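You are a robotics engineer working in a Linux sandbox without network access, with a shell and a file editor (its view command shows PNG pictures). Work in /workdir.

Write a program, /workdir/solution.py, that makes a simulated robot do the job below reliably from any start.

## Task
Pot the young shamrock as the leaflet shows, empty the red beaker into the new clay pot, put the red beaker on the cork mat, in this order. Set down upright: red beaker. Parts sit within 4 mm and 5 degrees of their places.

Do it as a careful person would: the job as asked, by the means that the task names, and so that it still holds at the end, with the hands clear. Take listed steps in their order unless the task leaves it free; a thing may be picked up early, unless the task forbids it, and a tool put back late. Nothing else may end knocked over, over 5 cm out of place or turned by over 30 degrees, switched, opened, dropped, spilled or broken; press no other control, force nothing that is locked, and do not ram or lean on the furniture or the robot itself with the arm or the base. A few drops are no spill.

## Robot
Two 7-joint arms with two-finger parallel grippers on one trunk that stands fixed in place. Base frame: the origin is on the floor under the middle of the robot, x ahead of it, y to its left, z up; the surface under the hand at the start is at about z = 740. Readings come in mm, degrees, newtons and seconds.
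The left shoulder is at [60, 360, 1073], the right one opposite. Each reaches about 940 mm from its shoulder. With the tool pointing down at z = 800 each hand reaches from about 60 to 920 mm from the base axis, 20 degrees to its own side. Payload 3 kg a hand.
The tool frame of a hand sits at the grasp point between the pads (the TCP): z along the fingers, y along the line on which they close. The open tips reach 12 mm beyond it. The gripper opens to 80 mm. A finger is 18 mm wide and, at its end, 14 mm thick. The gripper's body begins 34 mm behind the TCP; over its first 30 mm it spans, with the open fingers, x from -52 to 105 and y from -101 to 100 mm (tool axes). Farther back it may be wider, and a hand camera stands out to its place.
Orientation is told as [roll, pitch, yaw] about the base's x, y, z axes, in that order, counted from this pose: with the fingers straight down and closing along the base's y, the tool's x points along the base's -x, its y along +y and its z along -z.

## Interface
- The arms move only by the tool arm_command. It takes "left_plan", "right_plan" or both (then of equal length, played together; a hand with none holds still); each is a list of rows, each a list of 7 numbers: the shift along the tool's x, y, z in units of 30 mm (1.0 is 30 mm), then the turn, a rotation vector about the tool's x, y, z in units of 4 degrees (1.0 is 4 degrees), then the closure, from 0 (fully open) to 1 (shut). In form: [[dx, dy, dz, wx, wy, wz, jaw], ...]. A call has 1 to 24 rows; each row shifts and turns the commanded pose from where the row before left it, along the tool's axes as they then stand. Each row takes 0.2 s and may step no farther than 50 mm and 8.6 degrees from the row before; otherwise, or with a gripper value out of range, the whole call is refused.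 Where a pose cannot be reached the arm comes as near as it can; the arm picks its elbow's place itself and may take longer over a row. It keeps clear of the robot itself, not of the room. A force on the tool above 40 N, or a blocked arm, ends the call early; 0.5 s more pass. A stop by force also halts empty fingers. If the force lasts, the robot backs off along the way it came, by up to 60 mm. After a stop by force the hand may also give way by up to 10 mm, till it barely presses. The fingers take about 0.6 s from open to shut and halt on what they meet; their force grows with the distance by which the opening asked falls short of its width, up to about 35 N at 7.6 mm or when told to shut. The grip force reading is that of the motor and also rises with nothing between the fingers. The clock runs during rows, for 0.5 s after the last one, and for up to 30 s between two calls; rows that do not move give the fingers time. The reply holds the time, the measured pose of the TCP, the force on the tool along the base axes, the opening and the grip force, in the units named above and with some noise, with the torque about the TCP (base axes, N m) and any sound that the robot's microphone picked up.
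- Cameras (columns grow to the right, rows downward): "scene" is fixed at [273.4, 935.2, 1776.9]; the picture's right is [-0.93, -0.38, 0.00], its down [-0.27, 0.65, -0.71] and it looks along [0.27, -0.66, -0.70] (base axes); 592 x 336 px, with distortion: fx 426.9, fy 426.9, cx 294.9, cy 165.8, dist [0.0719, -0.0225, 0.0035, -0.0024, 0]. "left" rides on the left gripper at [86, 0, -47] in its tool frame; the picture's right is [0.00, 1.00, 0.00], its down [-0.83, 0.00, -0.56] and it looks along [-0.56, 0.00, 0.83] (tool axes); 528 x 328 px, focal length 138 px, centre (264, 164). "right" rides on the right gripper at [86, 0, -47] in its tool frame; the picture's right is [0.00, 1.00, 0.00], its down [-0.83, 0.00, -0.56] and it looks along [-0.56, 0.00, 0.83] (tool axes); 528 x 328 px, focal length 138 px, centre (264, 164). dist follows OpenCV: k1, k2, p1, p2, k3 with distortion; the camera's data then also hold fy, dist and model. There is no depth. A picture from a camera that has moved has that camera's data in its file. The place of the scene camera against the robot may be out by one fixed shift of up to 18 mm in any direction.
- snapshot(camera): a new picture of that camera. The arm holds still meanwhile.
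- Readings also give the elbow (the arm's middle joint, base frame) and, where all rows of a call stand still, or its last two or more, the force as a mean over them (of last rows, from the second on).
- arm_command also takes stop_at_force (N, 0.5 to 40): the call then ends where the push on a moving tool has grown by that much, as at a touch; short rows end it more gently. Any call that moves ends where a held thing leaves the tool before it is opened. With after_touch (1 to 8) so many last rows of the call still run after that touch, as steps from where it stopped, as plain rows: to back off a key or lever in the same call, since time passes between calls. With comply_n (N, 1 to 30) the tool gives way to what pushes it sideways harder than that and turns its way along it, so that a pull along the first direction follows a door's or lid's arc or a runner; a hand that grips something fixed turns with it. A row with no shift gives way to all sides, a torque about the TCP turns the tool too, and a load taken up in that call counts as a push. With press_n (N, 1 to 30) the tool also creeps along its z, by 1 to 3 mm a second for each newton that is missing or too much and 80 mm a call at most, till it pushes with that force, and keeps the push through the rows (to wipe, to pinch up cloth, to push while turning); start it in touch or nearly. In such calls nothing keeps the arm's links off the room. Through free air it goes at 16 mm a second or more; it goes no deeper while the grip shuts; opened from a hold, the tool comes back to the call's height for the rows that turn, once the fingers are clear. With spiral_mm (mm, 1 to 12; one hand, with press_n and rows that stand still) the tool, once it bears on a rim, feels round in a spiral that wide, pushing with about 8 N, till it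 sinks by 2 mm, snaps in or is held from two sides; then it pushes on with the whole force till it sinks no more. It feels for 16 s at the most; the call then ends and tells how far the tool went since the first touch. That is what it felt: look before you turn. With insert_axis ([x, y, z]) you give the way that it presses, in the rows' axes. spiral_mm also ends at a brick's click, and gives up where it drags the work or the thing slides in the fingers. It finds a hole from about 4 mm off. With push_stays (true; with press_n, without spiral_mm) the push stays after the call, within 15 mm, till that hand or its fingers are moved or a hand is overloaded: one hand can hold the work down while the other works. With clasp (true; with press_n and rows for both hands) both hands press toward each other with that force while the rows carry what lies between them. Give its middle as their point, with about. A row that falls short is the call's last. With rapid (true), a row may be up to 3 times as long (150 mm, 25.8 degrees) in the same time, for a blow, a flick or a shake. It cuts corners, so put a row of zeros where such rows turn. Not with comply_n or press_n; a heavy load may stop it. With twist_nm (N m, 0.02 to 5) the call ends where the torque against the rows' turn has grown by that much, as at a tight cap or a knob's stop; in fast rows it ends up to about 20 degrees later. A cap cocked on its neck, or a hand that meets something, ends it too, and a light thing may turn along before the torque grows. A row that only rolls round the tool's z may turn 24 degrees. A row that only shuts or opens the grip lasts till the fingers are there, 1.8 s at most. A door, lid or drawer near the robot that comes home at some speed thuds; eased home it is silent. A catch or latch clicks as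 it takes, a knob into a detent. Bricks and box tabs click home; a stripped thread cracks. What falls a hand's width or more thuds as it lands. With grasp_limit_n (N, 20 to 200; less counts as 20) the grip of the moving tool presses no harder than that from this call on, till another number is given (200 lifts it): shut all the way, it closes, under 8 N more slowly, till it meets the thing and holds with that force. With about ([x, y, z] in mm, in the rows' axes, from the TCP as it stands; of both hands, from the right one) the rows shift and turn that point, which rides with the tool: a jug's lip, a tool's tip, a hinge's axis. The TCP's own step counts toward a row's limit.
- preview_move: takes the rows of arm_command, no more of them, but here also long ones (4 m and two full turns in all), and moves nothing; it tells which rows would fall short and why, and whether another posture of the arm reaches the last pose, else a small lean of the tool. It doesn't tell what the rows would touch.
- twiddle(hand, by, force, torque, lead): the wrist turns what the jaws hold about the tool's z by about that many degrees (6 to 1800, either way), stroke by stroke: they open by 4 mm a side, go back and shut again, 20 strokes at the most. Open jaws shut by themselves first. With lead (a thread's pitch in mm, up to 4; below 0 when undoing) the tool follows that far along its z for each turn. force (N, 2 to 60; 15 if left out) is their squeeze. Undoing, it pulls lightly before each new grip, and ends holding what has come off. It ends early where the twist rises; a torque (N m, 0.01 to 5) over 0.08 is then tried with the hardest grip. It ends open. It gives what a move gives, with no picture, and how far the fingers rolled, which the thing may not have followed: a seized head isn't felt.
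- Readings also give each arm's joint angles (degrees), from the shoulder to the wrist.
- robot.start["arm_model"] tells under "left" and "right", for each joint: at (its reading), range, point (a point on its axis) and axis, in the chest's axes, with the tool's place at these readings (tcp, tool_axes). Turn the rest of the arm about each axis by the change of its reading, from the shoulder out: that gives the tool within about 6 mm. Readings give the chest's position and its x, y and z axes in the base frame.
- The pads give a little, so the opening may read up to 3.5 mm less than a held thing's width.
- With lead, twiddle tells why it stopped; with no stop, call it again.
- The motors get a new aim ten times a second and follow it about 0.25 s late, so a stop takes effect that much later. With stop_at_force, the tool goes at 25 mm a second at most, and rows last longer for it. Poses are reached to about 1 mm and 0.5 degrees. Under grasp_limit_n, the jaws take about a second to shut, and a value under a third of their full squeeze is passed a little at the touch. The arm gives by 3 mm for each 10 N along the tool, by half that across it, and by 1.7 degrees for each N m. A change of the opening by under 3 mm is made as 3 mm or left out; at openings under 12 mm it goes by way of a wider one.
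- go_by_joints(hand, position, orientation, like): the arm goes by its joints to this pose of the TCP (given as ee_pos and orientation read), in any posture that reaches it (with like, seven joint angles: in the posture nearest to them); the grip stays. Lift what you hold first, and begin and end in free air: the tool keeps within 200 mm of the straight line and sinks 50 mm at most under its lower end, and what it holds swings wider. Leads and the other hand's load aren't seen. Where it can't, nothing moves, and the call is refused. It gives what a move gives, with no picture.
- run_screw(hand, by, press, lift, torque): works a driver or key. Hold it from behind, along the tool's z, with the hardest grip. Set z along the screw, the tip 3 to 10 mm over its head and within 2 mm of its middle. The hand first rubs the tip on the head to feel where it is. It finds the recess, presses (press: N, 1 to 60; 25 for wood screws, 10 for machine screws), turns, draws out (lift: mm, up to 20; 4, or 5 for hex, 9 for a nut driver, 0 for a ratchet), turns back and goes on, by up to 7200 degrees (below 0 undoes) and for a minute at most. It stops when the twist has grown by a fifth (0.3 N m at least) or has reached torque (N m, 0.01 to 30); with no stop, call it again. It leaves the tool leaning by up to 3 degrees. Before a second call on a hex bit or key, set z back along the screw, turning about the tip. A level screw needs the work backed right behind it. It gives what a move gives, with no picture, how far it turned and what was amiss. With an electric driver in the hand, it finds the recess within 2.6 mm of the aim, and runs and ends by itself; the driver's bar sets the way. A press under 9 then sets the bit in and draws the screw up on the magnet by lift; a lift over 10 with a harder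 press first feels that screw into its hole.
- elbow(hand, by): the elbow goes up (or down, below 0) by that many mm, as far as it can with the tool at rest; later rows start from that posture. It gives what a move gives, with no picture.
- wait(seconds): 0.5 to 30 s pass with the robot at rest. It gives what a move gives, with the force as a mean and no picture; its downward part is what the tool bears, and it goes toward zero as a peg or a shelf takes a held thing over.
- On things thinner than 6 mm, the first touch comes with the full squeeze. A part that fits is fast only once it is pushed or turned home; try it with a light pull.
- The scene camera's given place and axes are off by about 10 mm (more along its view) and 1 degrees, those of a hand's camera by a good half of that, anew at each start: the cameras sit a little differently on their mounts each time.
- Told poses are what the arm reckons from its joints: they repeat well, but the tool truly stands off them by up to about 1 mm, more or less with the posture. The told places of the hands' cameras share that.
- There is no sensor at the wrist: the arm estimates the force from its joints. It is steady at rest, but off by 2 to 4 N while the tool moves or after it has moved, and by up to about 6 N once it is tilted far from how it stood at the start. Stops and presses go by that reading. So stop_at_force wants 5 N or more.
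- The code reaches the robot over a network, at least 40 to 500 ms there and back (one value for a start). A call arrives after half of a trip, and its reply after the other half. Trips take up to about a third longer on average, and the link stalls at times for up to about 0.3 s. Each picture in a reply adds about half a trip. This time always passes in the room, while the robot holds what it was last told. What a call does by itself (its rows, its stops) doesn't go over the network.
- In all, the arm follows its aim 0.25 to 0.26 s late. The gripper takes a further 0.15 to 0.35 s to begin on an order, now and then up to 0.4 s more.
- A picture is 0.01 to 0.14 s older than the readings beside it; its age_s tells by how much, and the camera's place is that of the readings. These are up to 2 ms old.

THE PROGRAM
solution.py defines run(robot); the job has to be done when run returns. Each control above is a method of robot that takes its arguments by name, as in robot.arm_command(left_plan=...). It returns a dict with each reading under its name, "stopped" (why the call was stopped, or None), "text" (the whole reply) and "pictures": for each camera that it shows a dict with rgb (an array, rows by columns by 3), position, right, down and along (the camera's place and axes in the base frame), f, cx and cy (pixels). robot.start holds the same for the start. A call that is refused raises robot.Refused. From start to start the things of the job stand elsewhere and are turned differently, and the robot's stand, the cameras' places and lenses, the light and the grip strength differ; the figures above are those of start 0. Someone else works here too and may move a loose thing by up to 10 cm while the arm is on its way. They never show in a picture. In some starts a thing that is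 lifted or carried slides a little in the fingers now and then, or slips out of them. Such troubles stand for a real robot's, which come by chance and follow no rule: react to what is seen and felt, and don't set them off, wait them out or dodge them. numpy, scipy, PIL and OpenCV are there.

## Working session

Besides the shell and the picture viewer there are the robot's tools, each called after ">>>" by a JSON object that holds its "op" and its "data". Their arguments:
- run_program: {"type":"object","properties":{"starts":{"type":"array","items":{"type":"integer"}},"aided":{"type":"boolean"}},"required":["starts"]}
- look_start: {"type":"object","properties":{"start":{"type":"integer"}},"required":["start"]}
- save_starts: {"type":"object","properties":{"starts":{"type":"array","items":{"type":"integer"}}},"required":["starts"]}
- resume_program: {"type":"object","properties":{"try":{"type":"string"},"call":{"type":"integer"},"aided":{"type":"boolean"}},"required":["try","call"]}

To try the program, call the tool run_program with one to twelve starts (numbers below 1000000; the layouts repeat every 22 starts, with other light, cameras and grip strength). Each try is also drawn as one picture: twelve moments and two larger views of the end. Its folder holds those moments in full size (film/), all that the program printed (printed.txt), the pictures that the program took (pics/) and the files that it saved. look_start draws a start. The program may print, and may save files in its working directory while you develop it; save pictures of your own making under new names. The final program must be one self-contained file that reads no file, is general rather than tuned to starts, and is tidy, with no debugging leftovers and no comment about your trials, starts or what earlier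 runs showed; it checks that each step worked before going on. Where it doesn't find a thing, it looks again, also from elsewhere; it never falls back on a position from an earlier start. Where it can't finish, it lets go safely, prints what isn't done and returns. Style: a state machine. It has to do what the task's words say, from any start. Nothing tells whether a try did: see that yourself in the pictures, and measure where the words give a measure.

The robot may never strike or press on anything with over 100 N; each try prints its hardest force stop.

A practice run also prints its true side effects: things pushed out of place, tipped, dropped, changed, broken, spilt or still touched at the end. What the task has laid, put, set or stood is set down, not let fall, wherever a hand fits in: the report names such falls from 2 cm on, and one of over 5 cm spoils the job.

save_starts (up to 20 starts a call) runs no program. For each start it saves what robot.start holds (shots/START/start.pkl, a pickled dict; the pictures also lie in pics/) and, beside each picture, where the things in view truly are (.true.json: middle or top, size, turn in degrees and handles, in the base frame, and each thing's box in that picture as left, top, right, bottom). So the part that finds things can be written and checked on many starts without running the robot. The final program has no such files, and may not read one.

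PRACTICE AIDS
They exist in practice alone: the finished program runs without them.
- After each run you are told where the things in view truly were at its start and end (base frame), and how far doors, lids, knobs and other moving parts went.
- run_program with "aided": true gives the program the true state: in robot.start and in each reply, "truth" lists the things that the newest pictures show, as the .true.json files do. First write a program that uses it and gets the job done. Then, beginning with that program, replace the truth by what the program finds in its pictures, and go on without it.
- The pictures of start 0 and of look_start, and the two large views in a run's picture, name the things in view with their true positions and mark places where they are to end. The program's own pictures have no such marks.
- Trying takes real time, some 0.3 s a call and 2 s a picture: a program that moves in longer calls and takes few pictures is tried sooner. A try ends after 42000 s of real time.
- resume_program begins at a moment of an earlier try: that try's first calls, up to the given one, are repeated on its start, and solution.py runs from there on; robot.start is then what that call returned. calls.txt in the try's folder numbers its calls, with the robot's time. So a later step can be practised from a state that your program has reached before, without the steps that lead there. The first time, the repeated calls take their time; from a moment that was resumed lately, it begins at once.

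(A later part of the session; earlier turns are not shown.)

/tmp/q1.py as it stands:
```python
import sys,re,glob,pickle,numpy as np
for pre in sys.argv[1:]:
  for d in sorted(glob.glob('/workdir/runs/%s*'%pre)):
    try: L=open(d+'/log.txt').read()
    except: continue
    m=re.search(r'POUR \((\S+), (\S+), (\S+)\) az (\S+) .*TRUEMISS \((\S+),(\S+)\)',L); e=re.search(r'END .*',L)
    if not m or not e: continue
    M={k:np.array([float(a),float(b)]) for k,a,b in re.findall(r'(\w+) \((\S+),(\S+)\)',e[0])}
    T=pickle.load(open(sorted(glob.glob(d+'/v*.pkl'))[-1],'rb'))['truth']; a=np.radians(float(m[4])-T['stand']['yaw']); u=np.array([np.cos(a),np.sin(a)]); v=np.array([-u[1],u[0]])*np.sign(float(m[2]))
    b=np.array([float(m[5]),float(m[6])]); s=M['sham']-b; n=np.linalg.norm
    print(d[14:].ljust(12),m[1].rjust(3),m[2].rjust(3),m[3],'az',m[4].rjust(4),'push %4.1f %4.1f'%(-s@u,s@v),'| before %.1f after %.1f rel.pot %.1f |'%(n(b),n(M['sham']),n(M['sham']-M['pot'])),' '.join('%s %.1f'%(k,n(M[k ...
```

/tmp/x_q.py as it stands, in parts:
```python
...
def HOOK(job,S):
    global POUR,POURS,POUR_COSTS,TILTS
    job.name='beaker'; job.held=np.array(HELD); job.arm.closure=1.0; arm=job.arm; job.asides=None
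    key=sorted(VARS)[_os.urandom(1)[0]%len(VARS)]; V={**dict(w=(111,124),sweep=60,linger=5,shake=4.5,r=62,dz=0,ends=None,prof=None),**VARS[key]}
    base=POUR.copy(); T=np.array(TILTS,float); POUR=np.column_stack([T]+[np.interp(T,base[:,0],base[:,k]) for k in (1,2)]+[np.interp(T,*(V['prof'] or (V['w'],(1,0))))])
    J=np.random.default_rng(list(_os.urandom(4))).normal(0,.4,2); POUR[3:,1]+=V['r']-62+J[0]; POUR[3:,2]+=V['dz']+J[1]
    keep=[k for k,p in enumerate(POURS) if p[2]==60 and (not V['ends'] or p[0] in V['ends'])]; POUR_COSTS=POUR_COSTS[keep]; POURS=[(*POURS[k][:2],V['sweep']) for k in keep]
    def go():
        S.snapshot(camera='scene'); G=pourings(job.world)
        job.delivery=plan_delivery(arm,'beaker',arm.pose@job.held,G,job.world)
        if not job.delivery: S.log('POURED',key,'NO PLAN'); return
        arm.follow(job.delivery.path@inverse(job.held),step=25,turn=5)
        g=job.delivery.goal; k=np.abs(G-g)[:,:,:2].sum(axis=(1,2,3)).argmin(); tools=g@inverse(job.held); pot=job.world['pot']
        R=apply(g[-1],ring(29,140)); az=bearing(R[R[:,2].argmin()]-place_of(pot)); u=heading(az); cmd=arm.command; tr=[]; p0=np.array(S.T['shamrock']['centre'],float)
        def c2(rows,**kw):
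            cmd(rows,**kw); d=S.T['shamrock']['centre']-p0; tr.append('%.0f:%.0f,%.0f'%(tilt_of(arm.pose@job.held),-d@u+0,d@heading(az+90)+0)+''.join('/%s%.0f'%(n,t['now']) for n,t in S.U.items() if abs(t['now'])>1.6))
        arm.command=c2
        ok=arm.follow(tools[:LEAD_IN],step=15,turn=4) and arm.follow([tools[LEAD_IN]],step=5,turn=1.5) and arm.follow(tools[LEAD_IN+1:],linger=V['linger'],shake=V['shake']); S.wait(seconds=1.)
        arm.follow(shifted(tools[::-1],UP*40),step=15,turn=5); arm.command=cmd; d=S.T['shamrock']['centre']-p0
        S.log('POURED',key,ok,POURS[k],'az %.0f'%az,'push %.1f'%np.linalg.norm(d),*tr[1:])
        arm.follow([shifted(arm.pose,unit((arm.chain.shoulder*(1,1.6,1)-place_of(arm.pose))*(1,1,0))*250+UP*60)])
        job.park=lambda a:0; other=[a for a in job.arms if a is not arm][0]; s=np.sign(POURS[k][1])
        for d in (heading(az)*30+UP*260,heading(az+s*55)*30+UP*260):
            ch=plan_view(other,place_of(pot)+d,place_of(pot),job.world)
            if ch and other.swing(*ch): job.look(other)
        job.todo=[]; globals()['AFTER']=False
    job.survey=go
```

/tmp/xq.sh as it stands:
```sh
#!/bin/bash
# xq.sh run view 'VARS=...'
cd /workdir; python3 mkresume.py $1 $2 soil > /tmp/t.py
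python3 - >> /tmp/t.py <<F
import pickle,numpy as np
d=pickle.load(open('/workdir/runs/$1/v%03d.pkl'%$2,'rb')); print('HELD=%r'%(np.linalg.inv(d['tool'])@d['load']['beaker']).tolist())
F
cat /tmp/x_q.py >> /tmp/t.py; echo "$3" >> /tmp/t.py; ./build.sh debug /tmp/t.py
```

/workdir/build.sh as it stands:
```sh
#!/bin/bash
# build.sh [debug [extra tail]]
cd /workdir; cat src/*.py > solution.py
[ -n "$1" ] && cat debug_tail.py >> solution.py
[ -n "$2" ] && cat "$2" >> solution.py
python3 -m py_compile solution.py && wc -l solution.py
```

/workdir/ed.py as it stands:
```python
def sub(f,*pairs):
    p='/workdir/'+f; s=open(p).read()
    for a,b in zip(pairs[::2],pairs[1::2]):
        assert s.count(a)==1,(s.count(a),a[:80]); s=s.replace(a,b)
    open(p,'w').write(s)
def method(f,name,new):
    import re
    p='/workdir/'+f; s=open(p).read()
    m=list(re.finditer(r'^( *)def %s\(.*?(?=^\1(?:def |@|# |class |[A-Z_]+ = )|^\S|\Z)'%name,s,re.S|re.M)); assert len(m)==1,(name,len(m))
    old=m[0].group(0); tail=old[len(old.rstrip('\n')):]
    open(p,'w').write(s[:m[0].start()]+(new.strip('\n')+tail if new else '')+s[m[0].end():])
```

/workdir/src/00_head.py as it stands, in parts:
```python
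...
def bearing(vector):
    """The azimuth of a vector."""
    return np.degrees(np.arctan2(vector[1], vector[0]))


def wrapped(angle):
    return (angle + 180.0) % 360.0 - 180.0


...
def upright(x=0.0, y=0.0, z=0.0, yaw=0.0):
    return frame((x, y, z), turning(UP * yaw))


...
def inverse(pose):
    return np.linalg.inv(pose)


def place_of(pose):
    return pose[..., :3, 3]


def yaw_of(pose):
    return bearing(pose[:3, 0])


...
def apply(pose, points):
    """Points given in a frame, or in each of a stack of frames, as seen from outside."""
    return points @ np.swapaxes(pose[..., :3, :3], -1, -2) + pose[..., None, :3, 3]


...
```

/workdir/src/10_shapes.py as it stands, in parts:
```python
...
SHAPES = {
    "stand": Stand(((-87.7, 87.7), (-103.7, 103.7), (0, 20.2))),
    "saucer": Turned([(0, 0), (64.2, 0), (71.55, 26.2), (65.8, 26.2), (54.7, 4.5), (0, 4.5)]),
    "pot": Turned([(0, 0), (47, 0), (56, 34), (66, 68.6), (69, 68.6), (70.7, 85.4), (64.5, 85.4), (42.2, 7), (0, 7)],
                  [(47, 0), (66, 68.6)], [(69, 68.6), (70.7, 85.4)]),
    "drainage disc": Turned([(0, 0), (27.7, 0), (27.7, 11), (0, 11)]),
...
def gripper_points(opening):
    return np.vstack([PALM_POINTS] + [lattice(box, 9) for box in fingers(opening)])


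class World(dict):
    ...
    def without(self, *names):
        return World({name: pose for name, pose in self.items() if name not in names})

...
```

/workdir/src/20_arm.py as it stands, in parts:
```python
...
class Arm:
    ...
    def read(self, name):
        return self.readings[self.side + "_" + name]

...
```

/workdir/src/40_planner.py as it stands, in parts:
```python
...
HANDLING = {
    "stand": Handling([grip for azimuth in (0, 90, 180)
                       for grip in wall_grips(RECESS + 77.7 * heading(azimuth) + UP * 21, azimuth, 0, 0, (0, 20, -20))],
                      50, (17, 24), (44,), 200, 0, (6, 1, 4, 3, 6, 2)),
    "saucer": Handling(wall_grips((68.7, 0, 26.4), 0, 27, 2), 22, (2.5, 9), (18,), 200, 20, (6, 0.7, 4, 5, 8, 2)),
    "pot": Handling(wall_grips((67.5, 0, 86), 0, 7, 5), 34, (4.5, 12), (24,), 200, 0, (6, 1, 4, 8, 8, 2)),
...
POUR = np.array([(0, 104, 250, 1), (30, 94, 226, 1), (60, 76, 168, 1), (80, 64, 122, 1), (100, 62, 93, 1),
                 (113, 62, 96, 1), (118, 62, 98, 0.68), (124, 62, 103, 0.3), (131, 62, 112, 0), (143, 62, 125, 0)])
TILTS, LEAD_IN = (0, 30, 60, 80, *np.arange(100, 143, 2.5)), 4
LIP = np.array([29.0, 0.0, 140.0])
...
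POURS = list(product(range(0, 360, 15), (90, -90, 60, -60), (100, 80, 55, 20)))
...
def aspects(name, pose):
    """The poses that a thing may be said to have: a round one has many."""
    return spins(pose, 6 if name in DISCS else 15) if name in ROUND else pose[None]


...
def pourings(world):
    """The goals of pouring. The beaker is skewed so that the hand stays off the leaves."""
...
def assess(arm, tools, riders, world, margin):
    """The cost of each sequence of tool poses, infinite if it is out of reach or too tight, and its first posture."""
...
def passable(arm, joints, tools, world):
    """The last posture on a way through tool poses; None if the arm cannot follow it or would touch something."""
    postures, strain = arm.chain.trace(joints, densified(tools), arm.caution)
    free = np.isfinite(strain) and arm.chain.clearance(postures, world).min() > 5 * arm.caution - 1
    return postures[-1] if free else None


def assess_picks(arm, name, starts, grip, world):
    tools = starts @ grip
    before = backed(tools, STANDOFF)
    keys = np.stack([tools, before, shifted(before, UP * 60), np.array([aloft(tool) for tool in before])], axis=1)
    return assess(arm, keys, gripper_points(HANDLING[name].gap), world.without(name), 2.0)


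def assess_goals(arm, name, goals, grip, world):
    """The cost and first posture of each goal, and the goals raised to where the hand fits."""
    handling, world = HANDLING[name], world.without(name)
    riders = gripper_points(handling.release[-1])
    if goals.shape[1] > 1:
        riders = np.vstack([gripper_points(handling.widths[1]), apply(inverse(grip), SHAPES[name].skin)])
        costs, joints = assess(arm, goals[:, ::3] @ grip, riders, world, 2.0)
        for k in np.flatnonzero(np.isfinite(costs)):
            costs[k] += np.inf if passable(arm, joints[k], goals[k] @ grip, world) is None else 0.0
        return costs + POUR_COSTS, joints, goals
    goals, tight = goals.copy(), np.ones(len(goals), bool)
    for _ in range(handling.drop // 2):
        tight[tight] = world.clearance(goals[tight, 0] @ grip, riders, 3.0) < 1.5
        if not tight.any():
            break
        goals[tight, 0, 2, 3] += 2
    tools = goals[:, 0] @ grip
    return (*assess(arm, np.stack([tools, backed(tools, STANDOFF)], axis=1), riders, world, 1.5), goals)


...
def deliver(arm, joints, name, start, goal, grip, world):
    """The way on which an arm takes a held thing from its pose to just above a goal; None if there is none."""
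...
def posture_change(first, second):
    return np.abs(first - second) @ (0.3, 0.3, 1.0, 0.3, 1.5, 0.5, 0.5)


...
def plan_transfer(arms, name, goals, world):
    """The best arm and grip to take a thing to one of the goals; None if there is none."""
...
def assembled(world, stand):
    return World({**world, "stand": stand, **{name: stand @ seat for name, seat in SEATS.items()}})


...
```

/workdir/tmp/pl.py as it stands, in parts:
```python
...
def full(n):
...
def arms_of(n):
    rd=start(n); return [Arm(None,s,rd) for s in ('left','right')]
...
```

```bash
cd /workdir; cat > /tmp/pw2.py <<'E'
exec(open('/tmp/pl.py').read())
rng=np.random.default_rng(1)
for n in map(int,sys.argv[1:]):
    W=full(n); arms=arms_of(n); s='%2d '%n
    for rep in range(3):
        D=assembled(W,W['stand']); D['shamrock']=D['shamrock']@upright(yaw=rng.uniform(0,360)); G=pourings(D); t0=time.time()
        T=plan_transfer(arms,'beaker',G,D)
        if not T: s+=' NONE'; continue
        c,q,_=assess_goals(T.arm,'beaker',G,T.grip,D); c+=posture_change(q,T.joints)
        k=next(k for k in np.argsort(c) if deliver(T.arm,T.joints,'beaker',T.start,G[k],T.grip,D)); s+=' | %s %.0f %s n%d pc%.1f'%(T.arm.side[0],T.cost,POURS[k],np.isfinite(c).sum(),posture_change(q[k],T.joints))
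    print(s,'%.0fs'%(time.time()-t0),flush=True)
E
timeout 560 python3 /tmp/pw2.py `seq 0 21`
```

```text
 0  | r 24 (240, -90, 20) n18 pc0.9 | r 23 (90, -90, 20) n14 pc0.5 | r 23 (15, -90, 20) n17 pc0.7 7s
 1  | r 22 (75, -90, 20) n15 pc0.5 | r 22 (300, -90, 20) n13 pc0.6 | r 24 (255, -90, 20) n12 pc0.7 6s
 2  | r 8 (345, -60, 80) n12 pc0.6 | r 8 (135, -60, 80) n12 pc0.6 | r 9 (75, -60, 80) n13 pc0.6 5s
 3  NONE NONE NONE 5s
 4  | r 13 (315, -60, 55) n32 pc0.3 | r 12 (150, -60, 55) n31 pc0.3 | r 14 (330, -60, 55) n26 pc0.5 7s
 5  | r 11 (210, -60, 80) n13 pc2.1 | r 14 (330, -60, 80) n12 pc1.9 | r 12 (225, -60, 80) n12 pc2.2 4s
 6  | r 9 (15, -60, 80) n26 pc1.0 | r 8 (345, -60, 80) n34 pc1.2 | r 8 (195, -60, 100) n31 pc1.1 7s
 7  | r 7 (270, -60, 80) n12 pc0.7 | r 8 (195, -60, 80) n11 pc0.6 | r 9 (15, -60, 80) n11 pc0.6 4s
 8  | r 7 (135, -60, 80) n50 pc0.3 | r 8 (225, -60, 80) n48 pc0.3 | r 7 (285, -60, 80) n48 pc0.3 9s
 9  | r 8 (300, -60, 80) n47 pc0.4 | r 7 (345, -60, 80) n46 pc0.4 | r 7 (60, -60, 80) n45 pc0.5 9s
10  | r 9 (255, -60, 100) n19 pc0.5 | r 10 (30, -60, 80) n16 pc0.5 | r 8 (210, -60, 80) n14 pc0.6 6s
11  | r 10 (75, -60, 80) n12 pc1.2 | r 8 (135, -60, 80) n12 pc1.2 | r 12 (30, -60, 80) n12 pc1.0 4s
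12  | r 9 (195, -60, 80) n27 pc1.6 | r 10 (15, -60, 80) n24 pc1.7 | r 8 (45, -60, 80) n26 pc1.5 6s
13  | r 10 (315, -60, 80) n21 pc1.5 | r 9 (120, -60, 80) n20 pc1.0 | r 8 (45, -60, 80) n20 pc1.0 6s
14  | r 13 (135, -60, 80) n18 pc2.4 | r 12 (270, -60, 80) n18 pc1.9 | r 12 (60, -60, 80) n18 pc1.9 5s
15  | r 9 (195, -60, 80) n17 pc1.0 | r 9 (195, -60, 80) n17 pc1.0 | r 9 (120, -60, 80) n16 pc0.5 5s
16  | r 22 (0, -90, 20) n20 pc0.6 NONE | r 22 (165, -90, 20) n20 pc0.7 9s
17  | r 9 (75, -60, 80) n17 pc0.4 | r 8 (300, -60, 80) n15 pc0.5 | r 8 (75, -60, 80) n18 pc0.3 7s
18  | r 8 (315, -60, 80) n23 pc0.4 | r 8 (0, -60, 80) n25 pc0.5 | r 8 (75, -60, 80) n23 pc0.3 7s
19  | r 9 (345, -60, 100) n17 pc1.4 | r 11 (330, -60, 80) n12 pc1.0 | r 9 (120, -60, 80) n14 pc0.8 8s
20  | r 11 (75, -60, 80) n20 pc1.6 | r 11 (165, -60, 80) n20 pc1.9 | r 10 (300, -60, 80) n19 pc1.7 8s
21  NONE NONE | r 13 (345, -60, 55) n22 pc0.5 6s
```

```bash
cd /workdir; cat > /tmp/pw3.py <<'E'
exec(open('/tmp/pl.py').read())
rng=np.random.default_rng(1)
for n in map(int,sys.argv[1:]):
    W=full(n); arms=arms_of(n); D=assembled(W,W['stand']); D['shamrock']=D['shamrock']@upright(yaw=rng.uniform(0,360)); G=pourings(D); a=arms[1]; grip=HANDLING['beaker'].grips[0].tool
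    print(n,'pot',place_of(D['pot']).round(),'beaker',place_of(D['beaker']).round(),'label',place_of(D['label']).round())
    S=aspects('beaker',D['beaker']); pc,pq=assess_picks(a,'beaker',S,grip,D); c,q,_=assess_goals(a,'beaker',G,grip,D)
    for i in np.flatnonzero(np.isfinite(pc)): print('  pick h%d cost %.1f'%(bearing((S[i]@grip)[:3,2]),pc[i]),np.degrees(pq[i]).round())
    for k in np.argsort(c)[:9]:
        if np.isfinite(c[k]): print('  goal',POURS[k],'h %d..%d cost %.1f'%(bearing((G[k,0]@grip)[:3,2]),bearing((G[k,-1]@grip)[:3,2]),c[k]),np.degrees(q[k]).round(),''.join('+' if deliver(a,pq[i],'beaker',S[i],G[k],grip,D) else '-' for i in np.flatnonzero(np.isfinite(pc))))
E
timeout 560 python3 /tmp/pw3.py 0 3 16
```

```text
0 pot [814. -67. 752.] beaker [ 878. -312.  740.] label [717. -32. 747.]
  pick h27 cost 2.1 [-23.  69.  30.  75. 126.  41.  10.]
  pick h43 cost 1.9 [-10.  68.   8.  71. 116.  57.  32.]
  pick h57 cost 2.2 [ -8.  75.  -0.  58. 104.  70.  45.]
  goal (195, -60, 80) h -37..-14 cost 5.5 [ 39.  39.   0. 105. -99.  79. -36.] ---
  goal (210, -60, 100) h -42..0 cost 5.9 [ 40.  42.   0. 100. -93.  83. -38.] ---
  goal (210, -60, 80) h -22..0 cost 6.8 [  36.   33.   -4.  115. -118.   67.  -27.] ---
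  goal (195, -60, 55) h -12..-14 cost 9.2 [  30.   30.   -4.  119. -134.   62.  -21.] ---
  goal (165, -90, 55) h -72..-20 cost 9.9 [ 45.  61.  -5.  66. -68. 105. -50.] ---
  goal (165, -60, 55) h -42..-44 cost 10.7 [ 40.  42.   0. 100. -93.  83. -38.] ---
  goal (180, -60, 55) h -27..-29 cost 11.0 [  35.   34.   -0.  113. -112.   72.  -30.] ---
  goal (180, -90, 55) h -57..-5 cost 11.3 [ 39.  47.   0.  90. -82.  92. -42.] ---
  goal (135, -90, 20) h -67..-50 cost 18.3 [ 43.  55.  -3.  76. -72. 100. -47.] ---
3 pot [757.  20. 752.] beaker [ 753. -165.  740.] label [654.  18. 747.]
  pick h36 cost 2.3 [  4.  50.   5. 106. 147.  63.   9.]
  pick h52 cost 1.8 [ -1.  53.   7. 100. 126.  65.  18.]
  pick h66 cost 1.7 [ -3.  57.   6.  93. 107.  70.  28.]
  pick h81 cost 1.7 [ 0. 63. -0. 81. 94. 82. 36.]
  pick h97 cost 2.1 [-4. 73.  4. 62. 78. 91. 45.]
  goal (15, -60, 80) h -38..-15 cost 7.0 [ 49.  42.   0.  99. -89.  86. -39.] -----
  goal (30, -60, 80) h -23..0 cost 8.1 [  44.   34.    0.  114. -107.   75.  -31.] -----
  goal (0, -90, 55) h -58..-6 cost 9.5 [ 51.  51.  -3.  83. -73.  99. -44.] -----
  goal (0, -60, 55) h -28..-30 cost 10.0 [  46.   36.    0.  110. -100.   78.  -34.] -----
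  goal (15, -60, 55) h -13..-15 cost 10.2 [  42.   31.   -3.  119. -120.   68.  -25.] -----
  goal (30, -60, 55) h 1..0 cost 11.8 [  34.   28.   -3.  123. -145.   60.  -15.] -----
  goal (345, -90, 20) h -38..-21 cost 18.4 [ 43.  39.   0. 105. -94.  82. -36.] -----
  goal (195, 90, 20) h 5..-12 cost 19.2 [  48.   52.   -6.   80. -125.   49.  -34.] -----
  goal (0, -90, 20) h -23..-6 cost 19.4 [  40.   34.   -4.  113. -112.   70.  -29.] -----
16 pot [ 804. -124.  752.] beaker [ 862. -295.  740.] label [ 701. -113.  747.]
  pick h32 cost 2.0 [-20.  65.  25.  80. 126.  45.  13.]
  pick h47 cost 1.9 [-10.  66.   7.  75. 114.  60.  32.]
  pick h61 cost 2.1 [ -7.  73.  -0.  62. 102.  73.  44.]
  goal (300, -60, 80) h -51..-27 cost 5.8 [ 39.  41.   0. 101. -87.  87. -38.] ---
  goal (315, -60, 80) h -36..-12 cost 6.4 [  34.   33.    0.  115. -105.   76.  -31.] ---
  goal (285, -90, 55) h -71..-18 cost 8.6 [ 40.  50.  -2.  85. -72. 100. -43.] ---
  goal (285, -60, 55) h -41..-42 cost 9.0 [ 36.  35.   0. 111. -98.  80. -33.] ---
  goal (300, -60, 55) h -26..-27 cost 9.4 [  32.   29.   -3.  121. -118.   69.  -25.] ---
  goal (315, -60, 55) h -11..-12 cost 10.1 [  24.   27.   -3.  125. -143.   62.  -15.] ---
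  goal (270, -90, 20) h -51..-33 cost 17.5 [ 33.  38.   0. 107. -93.  83. -35.] ---
  goal (270, -60, 20) h -21..-57 cost 18.4 [  30.   28.   -3.  123. -126.   67.  -22.] ---
  goal (285, -90, 20) h -36..-18 cost 18.5 [  27.   33.   -0.  115. -112.   73.  -29.] ---
```

```bash
cd /workdir; grep -h "choose == soil\|POUR" runs/081_start[013]/log.txt runs/068_start16/log.txt runs/068_start21/log.txt | cut -c1-150; python3 - <<'E'
exec(open('/tmp/pl.py').read())
a=arms_of(0)[1]; print(np.degrees(a.chain.low).round(),np.degrees(a.chain.high).round())
E
```

```text
304.0 #178 choose == soil: beaker right grip0 cost8  (1s cpu)
338.6 #203 POUR (270, -60, 60) az -94 plant-rel 269 e(0.1,1.3,-0.8) e(0.3,-0.5,0.4) TRUEMISS (-3.4,5.1) z784 tilt0
333.9 #183 choose == soil: beaker right grip0 cost10  (1s cpu)
371.2 #208 POUR (270, -60, 60) az -85 plant-rel 269 e(-0.6,1.1,-0.8) e(0.0,0.5,0.9) TRUEMISS (0.7,3.2) z784 tilt0
298.8 #170 choose == soil: beaker right grip0 cost15  (3s cpu)
338.1 #195 POUR (225, -60, 40) az -12 plant-rel 224 e(-1.0,0.2,-0.8) e(-0.6,0.2,0.9) TRUEMISS (1.3,3.0) z784 tilt0
465.3 #250 choose == soil: beaker right grip0 cost13  (1s cpu)
498.6 #273 POUR (195, -60, 40) az -23 plant-rel 194 e(-0.7,0.4,-0.8) e(-0.8,0.3,0.3 t0/1) TRUEMISS (1.2,1.2) z784 tilt0
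285.6 #163 choose == soil: beaker right grip0 cost4 ASIDE [580. 140. 740.] (8s cpu)
347.2 #200 choose == soil: beaker right grip0 cost6  (3s cpu)
387.9 #226 POUR (345, -60, 60) az -99 plant-rel 345 e(0.9,0.0,-0.8) e(1.3,-0.0,-0.1 t0/1) TRUEMISS (-0.7,-1.0) z784 tilt0
[-164.  -99. -164.    6. -164.  -33. -209.] [164.  99. 164. 174. 164. 179. 119.]
```

```bash
cd /workdir; cat > /tmp/pw3.py <<'E'
exec(open('/tmp/pl.py').read())
rng=np.random.default_rng(1)
POURS=list(product(range(0,360,5),(90,-90,60,-60),(100,80,60,45)))
for n in map(int,sys.argv[1:]):
    W=full(n); arms=arms_of(n); D=assembled(W,W['stand']); D['shamrock']=D['shamrock']@upright(yaw=-yaw_of(D['shamrock'])); G=pourings(D); a=arms[1]; grip=HANDLING['beaker'].grips[0].tool
    print(n,'pot',place_of(D['pot']).round(),'beaker',place_of(D['beaker']).round(),'label',place_of(D['label']).round())
    S=aspects('beaker',D['beaker']); pc,pq=assess_picks(a,'beaker',S,grip,D)
    riders = np.vstack([gripper_points(58), apply(inverse(grip), SHAPES['beaker'].skin)]); w=D.without('beaker')
    c,q=assess(a,G[:,::3]@grip,riders,w,2.0); I=np.flatnonzero(np.isfinite(pc))
    for side in (90,-90,60,-60):
      for sw in (100,80,60,45):
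        s=''
        for k in np.flatnonzero(np.isfinite(c)):
            if POURS[k][1:]==(side,sw) and c[k]<12:
                s+=' %d%s%s'%(wrapped(POURS[k][0]),'' if passable(a,q[k],G[k]@grip,w) is not None else 'x','+' if deliver(a,pq[I[1]],'beaker',S[I[1]],G[k],grip,D) else '')
        if s: print('  ',side,sw,s)
E
timeout 560 python3 /tmp/pw3.py 0 3
```

```text
0 pot [814. -67. 752.] beaker [ 878. -312.  740.] label [717. -32. 747.]
   -90 100  -55x -50x -45x
   -90 60  -115 -110 -105
   -90 45  -130 -125 -120 -115 -110 -105
   60 60  130x
   60 45  145x
   -60 100  -75 -35x
   -60 80  -95 -90 -85 -80 -75
   -60 60  -115 -110 -105 -100 -95 -90 -85 -80 -75
   -60 45  -130 -125 -120 -115 -110 -105 -100 -95 -90
3 pot [757.  20. 752.] beaker [ 753. -165.  740.] label [654.  18. 747.]
   90 45  75x
   -90 100  -45x -40x
   -90 80  -95 -50x
   -90 60  -115 -110 -105 -100 -95
   -90 45  -130 -125 -120 -115 -110 -105 -100 -95
   60 45  60
   -60 100  -70 -30x -25x
   -60 80  -90 -85 -80 -75 -70
   -60 60  -110 -105 -100 -95 -90 -85 -80 -75 -70
   -60 45  -125 -120 -115 -110 -105 -100 -95 -90 -85 -80 -5+
```

```bash
cd /workdir; ./build.sh debug
```

```text
1693 solution.py
```

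>>> {"op": "run_program", "data": {"starts": [220,221,223,236,239,241], "aided": true}}

```text
start 220: the program ran to its end; ended at 531 s after 258 calls; force stops 0; side effects: none; picture: runs/095_start220/film.png
truly, at the start (base frame, mm): wooden pot stand middle [799.0, -62.0, 750.0], turned -110.0 degrees; yellow name label middle [611.0, -185.0, 769.0], turned -66.0 degrees; glazed saucer middle [638.0, 170.0, 753.0], turned -9.0 degrees; new clay pot middle [815.0, 155.0, 783.0], turned -90.0 degrees; drainage disc middle [842.0, 308.0, 746.0], turned -101.0 degrees; coir disc middle [613.0, 445.0, 747.0], turned 102.0 degrees; young shamrock middle [736.0, -260.0, 763.0], turned -36.0 degrees; red beaker middle [878.0, -312.0, 810.0], turned -62.0 degrees; cork mat top [658.0, -388.0, 745.0], turned 8.0 degrees; fourth young leaf tuft middle [711.0, -268.0, 836.0], turned to 0.0 degrees (shut -45.0, open 60.0); fifth young leaf tuft middle [735.0, -287.0, 834.0], turned to 0.0 degrees (shut -45.0, open 60.0); third young leaf tuft middle [720.0, -239.0, 838.0], turned to 0.0 degrees (shut -45.0, open 60.0); second young leaf tuft middle [752.0, -237.0, 834.0], turned to 0.0 degrees (shut -45.0, open 60.0); first young leaf tuft middle [764.0, -270.0, 830.0], turned to 0.0 degrees (shut -45.0, open 60.0)
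truly, at the end (base frame, mm): wooden pot stand middle [799.0, -62.0, 750.0], turned -110.0 degrees; yellow name label middle [716.0, -33.0, 769.0], turned -110.0 degrees; glazed saucer middle [815.0, -68.0, 759.0], turned -25.0 degrees; new clay pot middle [814.0, -67.0, 795.0], turned -93.0 degrees; young shamrock middle [814.0, -66.0, 807.0], turned -3.0 degrees; red beaker middle [658.0, -386.0, 816.0], turned -114.0 degrees; cork mat top [658.0, -388.0, 745.0], turned 8.0 degrees
truly, parts that move: fourth young leaf tuft turns from -45 (shut) to 60 (open) degrees: 0 at the start, -12 to 0.6 on the way, 0.2 at the end; fifth young leaf tuft turns from -45 (shut) to 60 (open) degrees: 0 at the start, -0.7 to 0 on the way, -0.7 at the end; third young leaf tuft turns from -45 (shut) to 60 (open) degrees: 0 at the start, -0.7 to 0 on the way, -0.3 at the end; second young leaf tuft turns from -45 (shut) to 60 (open) degrees: 0 at the start, -21 to 0 on the way, -0.2 at the end; first young leaf tuft turns from -45 (shut) to 60 (open) degrees: 0 at the start, 0 to 0.1 on the way, 0.1 at the end

start 221: the program ran to its end; ended at 605 s after 282 calls; force stops 0; side effects: none; picture: runs/095_start221/film.png
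truly, at the start (base frame, mm): wooden pot stand middle [815.0, -55.0, 750.0], turned -97.0 degrees; yellow name label middle [632.0, -222.0, 769.0], turned -104.0 degrees; glazed saucer middle [592.0, 110.0, 753.0], turned 177.0 degrees; new clay pot middle [826.0, 201.0, 783.0], turned -81.0 degrees; drainage disc middle [592.0, 292.0, 746.0], turned -47.0 degrees; coir disc middle [780.0, 340.0, 747.0], turned 86.0 degrees; young shamrock middle [804.0, -223.0, 763.0], turned 8.0 degrees; red beaker middle [842.0, -348.0, 810.0], turned -130.0 degrees; cork mat top [652.0, -360.0, 745.0], turned 30.0 degrees; fourth young leaf tuft middle [791.0, -246.0, 836.0], turned to 0.0 degrees (shut -45.0, open 60.0); third young leaf tuft middle [779.0, -219.0, 838.0], turned to 0.0 degrees (shut -45.0, open 60.0); cork mat middle [652.0, -360.0, 743.0], turned 30.0 degrees; fifth young leaf tuft middle [823.0, -243.0, 834.0], turned to 0.0 degrees (shut -45.0, open 60.0); second young leaf tuft middle [800.0, -196.0, 834.0], turned to 0.0 degrees (shut -45.0, open 60.0); little label block middle [632.0, -222.0, 750.0], turned -104.0 degrees; first young leaf tuft middle [831.0, -211.0, 830.0], turned to 0.0 degrees (shut -45.0, open 60.0)
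truly, at the end (base frame, mm): wooden pot stand middle [815.0, -55.0, 750.0], turned -97.0 degrees; yellow name label middle [729.0, -45.0, 769.0], turned -97.0 degrees; glazed saucer middle [831.0, -56.0, 759.0], turned -176.0 degrees; new clay pot middle [831.0, -55.0, 795.0], turned -103.0 degrees; young shamrock middle [830.0, -53.0, 807.0], turned 24.0 degrees; red beaker middle [651.0, -360.0, 816.0], turned -145.0 degrees; cork mat top [652.0, -360.0, 745.0], turned 30.0 degrees
truly, parts that move: fourth young leaf tuft turns from -45 (shut) to 60 (open) degrees: 0 at the start, -12.1 to 0 on the way, -0.3 at the end; third young leaf tuft turns from -45 (shut) to 60 (open) degrees: 0 at the start, -0.4 to 0 on the way, -0.2 at the end; fifth young leaf tuft turns from -45 (shut) to 60 (open) degrees: 0 at the start, -0.7 to 0 on the way, -0.7 at the end; second young leaf tuft turns from -45 (shut) to 60 (open) degrees: 0 at the start, -21 to 0 on the way, -0.2 at the end; first young leaf tuft turns from -45 (shut) to 60 (open) degrees: 0 at the start, -0.1 to 0 on the way, -0.1 at the end

start 223: the program ran to its end; ended at 495 s after 252 calls; force stops 0; side effects: none; picture: runs/095_start223/film.png
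truly, at the start (base frame, mm): wooden pot stand middle [741.0, 20.0, 750.0], turned -89.0 degrees; yellow name label middle [632.0, -127.0, 769.0], turned -100.0 degrees; glazed saucer middle [639.0, 271.0, 753.0], turned -81.0 degrees; new clay pot middle [852.0, 247.0, 783.0], turned -76.0 degrees; drainage disc middle [782.0, 441.0, 746.0], turned -102.0 degrees; coir disc middle [615.0, 434.0, 747.0], turned 7.0 degrees; young shamrock middle [670.0, -422.0, 763.0], turned 180.0 degrees; red beaker middle [753.0, -165.0, 810.0], turned 157.0 degrees; cork mat top [625.0, -265.0, 745.0], turned -118.0 degrees; fifth young leaf tuft middle [655.0, -400.0, 834.0], turned to 0.0 degrees (shut -45.0, open 60.0); fourth young leaf tuft middle [686.0, -401.0, 836.0], turned to 0.0 degrees (shut -45.0, open 60.0); third young leaf tuft middle [695.0, -429.0, 838.0], turned to 0.0 degrees (shut -45.0, open 60.0); first young leaf tuft middle [642.0, -430.0, 830.0], turned to 0.0 degrees (shut -45.0, open 60.0); second young leaf tuft middle [670.0, -450.0, 834.0], turned to 0.0 degrees (shut -45.0, open 60.0); little label block middle [632.0, -127.0, 750.0], turned -100.0 degrees; cork mat middle [625.0, -265.0, 743.0], turned -118.0 degrees
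truly, at the end (base frame, mm): wooden pot stand middle [741.0, 20.0, 750.0], turned -89.0 degrees; yellow name label middle [654.0, 19.0, 769.0], turned -89.0 degrees; glazed saucer middle [756.0, 21.0, 759.0], turned -124.0 degrees; new clay pot middle [756.0, 21.0, 795.0], turned -71.0 degrees; young shamrock middle [758.0, 22.0, 807.0], turned 123.0 degrees; red beaker middle [625.0, -265.0, 816.0], turned 146.0 degrees; cork mat top [625.0, -265.0, 745.0], turned -118.0 degrees
truly, parts that move: fifth young leaf tuft turns from -45 (shut) to 60 (open) degrees: 0 at the start, -0.1 to 0 on the way, -0.1 at the end; fourth young leaf tuft turns from -45 (shut) to 60 (open) degrees: 0 at the start, -11.8 to 0 on the way, -0.5 at the end; third young leaf tuft turns from -45 (shut) to 60 (open) degrees: 0 at the start, -0.7 to 0 on the way, -0.2 at the end; first young leaf tuft turns from -45 (shut) to 60 (open) degrees: 0 at the start, 0 to 0 on the way, -0 at the end; second young leaf tuft turns from -45 (shut) to 60 (open) degrees: 0 at the start, -21.4 to 0 on the way, -0.5 at the end

start 236: the program ran to its end; ended at 660 s after 314 calls; force stops 0; side effects: none; picture: runs/095_start236/film.png
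truly, at the start (base frame, mm): wooden pot stand middle [788.0, -122.0, 750.0], turned -96.0 degrees; yellow name label middle [641.0, -301.0, 769.0], turned -118.0 degrees; glazed saucer middle [627.0, 153.0, 753.0], turned 59.0 degrees; new clay pot middle [835.0, 89.0, 783.0], turned -17.0 degrees; drainage disc middle [599.0, 312.0, 746.0], turned -96.0 degrees; coir disc middle [852.0, 261.0, 747.0], turned -57.0 degrees; young shamrock middle [611.0, -178.0, 763.0], turned -173.0 degrees; red beaker middle [862.0, -295.0, 810.0], turned -178.0 degrees; cork mat top [736.0, -461.0, 745.0], turned -151.0 degrees; second young leaf tuft middle [615.0, -205.0, 834.0], turned to 0.0 degrees (shut -45.0, open 60.0); first young leaf tuft middle [584.0, -189.0, 830.0], turned to 0.0 degrees (shut -45.0, open 60.0); fifth young leaf tuft middle [593.0, -157.0, 834.0], turned to 0.0 degrees (shut -45.0, open 60.0); third young leaf tuft middle [637.0, -182.0, 838.0], turned to 0.0 degrees (shut -45.0, open 60.0); fourth young leaf tuft middle [625.0, -155.0, 836.0], turned to 0.0 degrees (shut -45.0, open 60.0); little label block middle [641.0, -301.0, 750.0], turned -118.0 degrees
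truly, at the end (base frame, mm): wooden pot stand middle [788.0, -122.0, 750.0], turned -96.0 degrees; yellow name label middle [701.0, -111.0, 769.0], turned -97.0 degrees; glazed saucer middle [804.0, -124.0, 759.0], turned 38.0 degrees; new clay pot middle [804.0, -123.0, 795.0], turned -25.0 degrees; young shamrock middle [804.0, -118.0, 807.0], turned 131.0 degrees; red beaker middle [736.0, -459.0, 816.0], turned -153.0 degrees; cork mat top [736.0, -461.0, 745.0], turned -151.0 degrees
truly, parts that move: second young leaf tuft turns from -45 (shut) to 60 (open) degrees: 0 at the start, -17.8 to 0 on the way, -0.7 at the end; first young leaf tuft turns from -45 (shut) to 60 (open) degrees: 0 at the start, -1.9 to 0 on the way, -0.3 at the end; fifth young leaf tuft turns from -45 (shut) to 60 (open) degrees: 0 at the start, -27.8 to 0 on the way, -0.3 at the end; third young leaf tuft turns from -45 (shut) to 60 (open) degrees: 0 at the start, -0.7 to 0 on the way, -0.6 at the end; fourth young leaf tuft turns from -45 (shut) to 60 (open) degrees: 0 at the start, 0 to 0 on the way, -0 at the end

start 239: the program ran to its end; ended at 598 s after 341 calls; force stops 0; side effects: none; picture: runs/095_start239/film.png
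truly, at the start (base frame, mm): wooden pot stand middle [766.0, 30.0, 750.0], turned -2.0 degrees; yellow name label middle [616.0, -68.0, 769.0], turned -73.0 degrees; glazed saucer middle [581.0, 285.0, 753.0], turned -114.0 degrees; new clay pot middle [802.0, 271.0, 783.0], turned -66.0 degrees; drainage disc middle [566.0, 469.0, 746.0], turned 144.0 degrees; coir disc middle [919.0, 421.0, 747.0], turned 4.0 degrees; young shamrock middle [877.0, -241.0, 763.0], turned 70.0 degrees; red beaker middle [754.0, -204.0, 810.0], turned -40.0 degrees; cork mat top [777.0, -384.0, 745.0], turned -10.0 degrees; little label block middle [616.0, -68.0, 750.0], turned -73.0 degrees; second young leaf tuft middle [851.0, -232.0, 834.0], turned to 0.0 degrees (shut -45.0, open 60.0)
truly, at the end (base frame, mm): wooden pot stand middle [766.0, 30.0, 750.0], turned -2.0 degrees; yellow name label middle [763.0, -57.0, 769.0], turned -2.0 degrees; glazed saucer middle [766.0, 45.0, 759.0], turned -147.0 degrees; new clay pot middle [765.0, 46.0, 795.0], turned -82.0 degrees; young shamrock middle [766.0, 48.0, 807.0], turned 116.0 degrees; red beaker middle [777.0, -385.0, 816.0], turned -51.0 degrees; cork mat top [777.0, -384.0, 745.0], turned -10.0 degrees
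truly, parts that move: second young leaf tuft turns from -45 (shut) to 60 (open) degrees: 0 at the start, -22.1 to 0 on the way, -0.6 at the end; first young leaf tuft turns from -45 (shut) to 60 (open) degrees: 0 at the start, -0.8 to 0 on the way, -0.5 at the end; third young leaf tuft turns from -45 (shut) to 60 (open) degrees: 0 at the start, -0.7 to 0.1 on the way, -0.7 at the end; fifth young leaf tuft turns from -45 (shut) to 60 (open) degrees: 0 at the start, -30 to 0.1 on the way, -0.5 at the end; fourth young leaf tuft turns from -45 (shut) to 60 (open) degrees: 0 at the start, -10.8 to 0 on the way, -0.3 at the end
coir disc: 5 mm off its place

start 241: the program ran to its end; ended at 735 s after 354 calls; force stops 0; side effects: none; picture: runs/095_start241/film.png
truly, at the start (base frame, mm): wooden pot stand middle [764.0, -71.0, 750.0], turned -89.0 degrees; yellow name label middle [631.0, -218.0, 769.0], turned -63.0 degrees; glazed saucer middle [657.0, 156.0, 753.0], turned -86.0 degrees; new clay pot middle [839.0, 196.0, 783.0], turned -105.0 degrees; drainage disc middle [592.0, 296.0, 746.0], turned 154.0 degrees; coir disc middle [905.0, 375.0, 747.0], turned -97.0 degrees; young shamrock middle [779.0, -325.0, 763.0], turned -88.0 degrees; red beaker middle [744.0, -236.0, 810.0], turned -176.0 degrees; cork mat top [597.0, -356.0, 745.0], turned 6.0 degrees; fourth young leaf tuft middle [757.0, -310.0, 836.0], turned to 0.0 degrees (shut -45.0, open 60.0); fifth young leaf tuft middle [757.0, -341.0, 834.0], turned to 0.0 degrees (shut -45.0, open 60.0); third young leaf tuft middle [786.0, -300.0, 838.0], turned to 0.0 degrees (shut -45.0, open 60.0); second young leaf tuft middle [807.0, -323.0, 834.0], turned to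 0.0 degrees (shut -45.0, open 60.0); first young leaf tuft middle [788.0, -353.0, 830.0], turned to 0.0 degrees (shut -45.0, open 60.0); little label block middle [631.0, -218.0, 750.0], turned -63.0 degrees
truly, at the end (base frame, mm): wooden pot stand middle [764.0, -71.0, 750.0], turned -89.0 degrees; yellow name label middle [676.0, -73.0, 769.0], turned -89.0 degrees; glazed saucer middle [779.0, -71.0, 759.0], turned -89.0 degrees; new clay pot middle [779.0, -71.0, 795.0], turned -121.0 degrees; young shamrock middle [779.0, -71.0, 807.0], turned -83.0 degrees; red beaker middle [597.0, -356.0, 816.0], turned 172.0 degrees; cork mat top [597.0, -356.0, 745.0], turned 6.0 degrees; cork mat middle [597.0, -356.0, 743.0], turned 6.0 degrees
truly, parts that move: fourth young leaf tuft turns from -45 (shut) to 60 (open) degrees: 0 at the start, -0.1 to 0 on the way, -0.1 at the end; fifth young leaf tuft turns from -45 (shut) to 60 (open) degrees: 0 at the start, -28.9 to 0 on the way, -0.7 at the end; third young leaf tuft turns from -45 (shut) to 60 (open) degrees: 0 at the start, 0 to 0 on the way, -0 at the end; second young leaf tuft turns from -45 (shut) to 60 (open) degrees: 0 at the start, -17.9 to 0 on the way, -0.4 at the end; first young leaf tuft turns from -45 (shut) to 60 (open) degrees: 0 at the start, -2.1 to 0 on the way, -0.2 at the end
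```

```bash
cd /workdir; python3 /tmp/q1.py 095; grep -h "REL drai\|REL coir\|REL sham\|judge" runs/095_start23[69]/log.txt | cut -c1-130; grep -h "POUR\|MOVED" runs/095_start236/log.txt | cut -c1-170
```

```text
095_start220 270 -60 80 az  -95 push  2.0 -0.9 | before 1.1 after 1.5 rel.pot 1.0 | sauc 1.1 pot 0.4 drai 2.0 coir 1.1 labe 1.2 beak 2.0
095_start221 255 -60 80 az  -83 push  2.0 -0.2 | before 2.1 after 4.0 rel.pot 2.3 | sauc 1.0 pot 1.9 drai 1.9 coir 2.1 labe 1.1 beak 1.0
095_start223 150 -60 80 az  -88 push  1.0 -1.0 | before 0.7 after 2.0 rel.pot 2.2 | sauc 1.2 pot 1.2 drai 1.0 coir 1.2 labe 0.7 beak 0.0
095_start236 135 -60 80 az  -93 push  5.0  0.2 | before 0.7 after 5.7 rel.pot 5.0 | sauc 0.3 pot 0.7 drai 2.0 coir 3.3 labe 1.8 beak 2.0
095_start239 165 -60 80 az  -80 push  2.0 -0.4 | before 0.6 after 2.1 rel.pot 2.2 | sauc 1.1 pot 1.6 drai 1.7 coir 3.7 labe 0.4 beak 1.0
095_start241 345 -60 80 az  -99 push  0.1 -1.0 | before 2.0 after 1.0 rel.pot 0.0 | sauc 1.0 pot 1.0 drai 2.0 coir 0.7 labe 0.7 beak 0.0
 88.2 #46 judge saucer TRUEMISS (0.3,0.1) z746 tilt0 todo 7  
124.9 #66 judge pot TRUEMISS (-0.7,0.0) z752 tilt0 todo 6  
181.8 #83 REL drai g1 o53.5 t0 -0.3 -1.0 0.5 > -0.3 -1.0 0.5
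183.5 #85 judge drainage disc TRUEMISS (-237.8,-250.1) z740 tilt0 todo 6  
225.1 #104 REL drai g1 o52.8 t9 0.5 -0.1 -0.5 > -1.4 0.1 -23.5
236.6 #109 judge drainage disc TRUEMISS (-1.8,0.9) z759 tilt0 todo 5  
294.7 #134 REL coir g1 o53.7 t0 0.7 -0.7 1.0 > 0.7 -0.7 1.0
296.2 #136 judge coir disc TRUEMISS (-238.7,-251.2) z740 tilt0 todo 5  
337.5 #155 REL coir g1 o53.2 t9 1.9 -0.2 0.0 > 3.9 -0.5 -16.0
348.9 #160 judge coir disc TRUEMISS (-1.4,-3.1) z771 tilt0 todo 4  
402.5 #192 REL sham g1 o34.8 t2 -0.3 -0.9 1.0 > -1.2 -0.4 0.0
407.5 #194 judge shamrock TRUEMISS (-0.7,0.0) z784 tilt0 todo 3  
444.8 #217 judge label TRUEMISS (-1.8,-0.2) z747 tilt0 todo 2  
509.5 #251 judge beaker TRUEMISS (-144.3,-582.0) z740 tilt0 todo 2  
632.9 #301 judge beaker TRUEMISS (-1.0,-1.7) z746 tilt0 todo 0  
 91.0 #47 judge saucer TRUEMISS (-0.5,-1.0) z746 tilt0 todo 7  
123.6 #69 judge pot TRUEMISS (-1.6,-0.0) z752 tilt0 todo 6  
158.7 #89 REL drai g1 o53.5 t9 -1.7 0.2 -0.5 > -3.9 -0.2 -29.5
169.1 #94 judge drainage disc TRUEMISS (1.5,-0.9) z759 tilt0 todo 5  
229.7 #117 REL coir g10 o53.5 t0 3.0 -1.0 1.0 > 3.0 -1.0 1.0
233.5 #119 judge coir disc TRUEMISS (-213.4,105.6) z740 tilt0 todo 5  
267.4 #138 REL coir g0 o53.6 t9 3.6 -3.2 -1.0 > 5.6 -2.3 -18.0
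276.6 #143 judge coir disc TRUEMISS (-3.5,-1.1) z771 tilt0 todo 4 ['coir disc: 5 mm off its place'] 
322.8 #178 judge beaker TRUEMISS (-88.1,171.3) z740 tilt0 todo 4 ['coir disc: 5 mm off its place'] 
350.9 #195 REL sham g2 o34.7 t0 -2.3 1.0 0.0 > -2.3 1.0 0.0
354.1 #197 judge shamrock TRUEMISS (-0.6,1.0) z784 tilt0 todo 4 ['coir disc: 5 mm off its place'] 
383.1 #220 REL sham g0 o36.9 t0 -0.8 1.1 0.0 > -0.8 1.1 0.0
390.2 #225 judge shamrock TRUEMISS (-0.6,-0.0) z784 tilt0 todo 3 ['coir disc: 5 mm off its place'] 
435.5 #260 judge beaker TRUEMISS (-147.3,161.9) z740 tilt0 todo 3 ['coir disc: 5 mm off its place'] 
473.5 #284 judge label TRUEMISS (0.0,0.4) z747 tilt0 todo 2 ['coir disc: 5 mm off its place'] 
576.8 #331 judge beaker TRUEMISS (0.2,-1.0) z746 tilt0 todo 0 ['coir disc: 5 mm off its place'] 
561.3 #277 POUR (135, -60, 80) az -93 plant-rel 134 e(-0.1,0.8,-0.8) e(0.3,-1.1,-0.2) TRUEMISS (-0.7,0.0) z784 tilt0
590.6 #283    MOVED shamrock [804.0, -123.0, 807.0] [0. 4. 0.] yaw -2.0 tilt 0 arm_command tcp [ -32. -101.  117.] -> [  1. -94. 134.]
```

```bash
cd /workdir; grep -A12 "choose == soil" runs/095_start236/log.txt | tail -13 | cut -c1-150; grep -B2 -A1 "v72 " runs/087_start8/log.txt | cut -c1-120; sed -n '/ #14[0-3] /p;/ #13[0-9] /p' runs/095_start239/log.txt | cut -c1-150
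```

```text
509.5 #251 choose == soil: beaker right grip0 cost7  (5s cpu)
526.2 #256 confirm v80 beaker True s0.98/116 e(-0.3,-0.0,-0.1) 
528.5 #258 confirm v81 beaker True s0.99/140 e(-0.4,-0.5,-0.1) 
531.0 #260 confirm v82 beaker True s0.99/173 e(-0.2,-0.2,-0.1) 
533.3 #262 confirm v83 beaker True s1.00/206 e(-0.2,-0.6,-0.1) 
535.7 #264 confirm v84 beaker True s1.00/245 e(-0.0,-0.5,-0.1) 
538.0 #266 confirm v85 beaker True s0.98/250 e(-0.2,-0.5,-0.1) 
540.1 #268 confirm v86 beaker True s1.00/250 e(-0.1,-0.9,-0.1) 
542.3 #270 confirm v87 beaker True s0.94/161 e(0.2,-1.0,-0.1) 
548.5 #274 weigh_up v88 True o53.9 priore(-0.5,-0.4,5.5 t0/1) s0.95/162 e(0.1,-0.9,-0.1 t1/1) 
548.5 #274 grasp open 53.9 -> carry intool [-5.6 -0.4  1. ] 
556.3 #276 weigh_up v89 True o53.9 priore(-0.0,-0.8,0.3 t0/1) s0.96/165 e(0.1,-1.0,0.1 t0/1) 
561.3 #277 POUR (135, -60, 80) az -93 plant-rel 134 e(-0.1,0.8,-0.8) e(0.3,-1.1,-0.2) TRUEMISS (-0.7,0.0) z784 tilt0
400.8 #221 weigh_up v71 True o53.3 priore(-0.7,-1.9,-0.5) s0.90/144 e(-0.5,-0.2,0.7) 
400.8 #221 grasp open 53.3 -> carry intool [0.3 0.2 1.4] 
404.8 #223 weigh_up v72 True o53.3 priore(-0.7,-0.2,0.5 t0/1) s0.89/141 e(-0.5,-0.6,0.6 t1/1) 
407.2 #224 POUR (135, -60, 60) az 30 plant-rel 135 e(-2.5,-0.5,-0.8) e(-0.2,-0.1,0.4) TRUEMISS (1.3,3.1) z784 tilt0
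255.5 #131 weigh_up v43 True o53.6 priore(1.2,1.1,1.4 t9/9) s0.95/110 e(2.0,1.5,1.8 t9/9) 
255.5 #131 confirm v43 stand True s0.99/153 e(0.4,1.7,0.1 y-0) 
255.5 #131 confirm v43 pot True s0.97/176 e(0.8,1.5,-0.8) 
257.4 #133 weigh_up v44 True o53.6 priore(1.6,1.2,2.1 t9/9) s0.96/109 e(1.8,1.3,2.3 t9/9) 
257.4 #133 confirm v44 stand True s0.98/160 e(0.4,1.5,0.1 y-0) 
257.4 #133 confirm v44 pot True s0.97/174 e(0.7,1.2,-0.8) 
267.4 #138 REL coir g0 o53.6 t9 3.6 -3.2 -1.0 > 5.6 -2.3 -18.0
267.4 #138 set_down -> check goal z789 TRUEMISS (-3.5,-1.1) z771 tilt0 
276.6 #143 confirm v45 stand True s0.98/91 e(-0.1,1.5,0.1 y-0) 
276.6 #143 examine v45 coir disc True s1.00/96 e(-0.6,1.0,0.0) 
276.6 #143 judge coir disc TRUEMISS (-3.5,-1.1) z771 tilt0 todo 4 ['coir disc: 5 mm off its place'] 
276.6 #143 choose == shamrock: beaker right grip0 cost4 ASIDE [ 720. -200.  740.] (1s cpu)
```

```bash
cd /workdir; python3 - <<'E'
from ed import *
sub('src/40_planner.py',
'''                 (113, 62, 96, 1), (118, 62, 98, 0.68), (124, 62, 103, 0.3), (131, 62, 112, 0), (143, 62, 125, 0)])''',
'''                 (113, 62, 96, 1), (118, 63, 98, 0.68), (124, 65, 104, 0.3), (131, 68, 113, 0), (140, 73, 124, 0)])''',
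'np.arange(100, 143, 2.5)','np.arange(100, 141, 2.5)',
'goals[:, ::3] @ grip','goals[:, ::-3][:, ::-1] @ grip')
s=open('/tmp/x_q.py').read()
s=s.replace("dict(w=(111,124),sweep=60,linger=5,shake=4.5,r=62,dz=0,ends=None,prof=None)","dict(sweep=80,linger=6,shake=4.5,r=62,dz=0,ends=None,prof=((113,124,131),(1,.3,0)))").replace("p[2]==60","p[2]==80")
open('/tmp/x_q.py','w').write(s)
E
python3 -c "
import numpy as np; T=(0, 30, 60, 80, *np.arange(100, 141, 2.5)); print(len(T),T[::-3][::-1], T[::2])"
```

```text
21 (60, np.float64(102.5), np.float64(110.0), np.float64(117.5), np.float64(125.0), np.float64(132.5), np.float64(140.0)) (0, 60, np.float64(100.0), np.float64(105.0), np.float64(110.0), np.float64(115.0), np.float64(120.0), np.float64(125.0), np.float64(130.0), np.float64(135.0), np.float64(140.0))
```

```bash
cd /workdir; python3 - <<'E'
from ed import *
sub('src/40_planner.py','np.arange(100, 141, 2.5)','np.linspace(100, 140, 18)','goals[:, ::-3][:, ::-1] @ grip','goals[:, ::3] @ grip')
E
/tmp/xq.sh 095_start236 89 'VARS=dict(d={})'
```

```text
1741 solution.py
```

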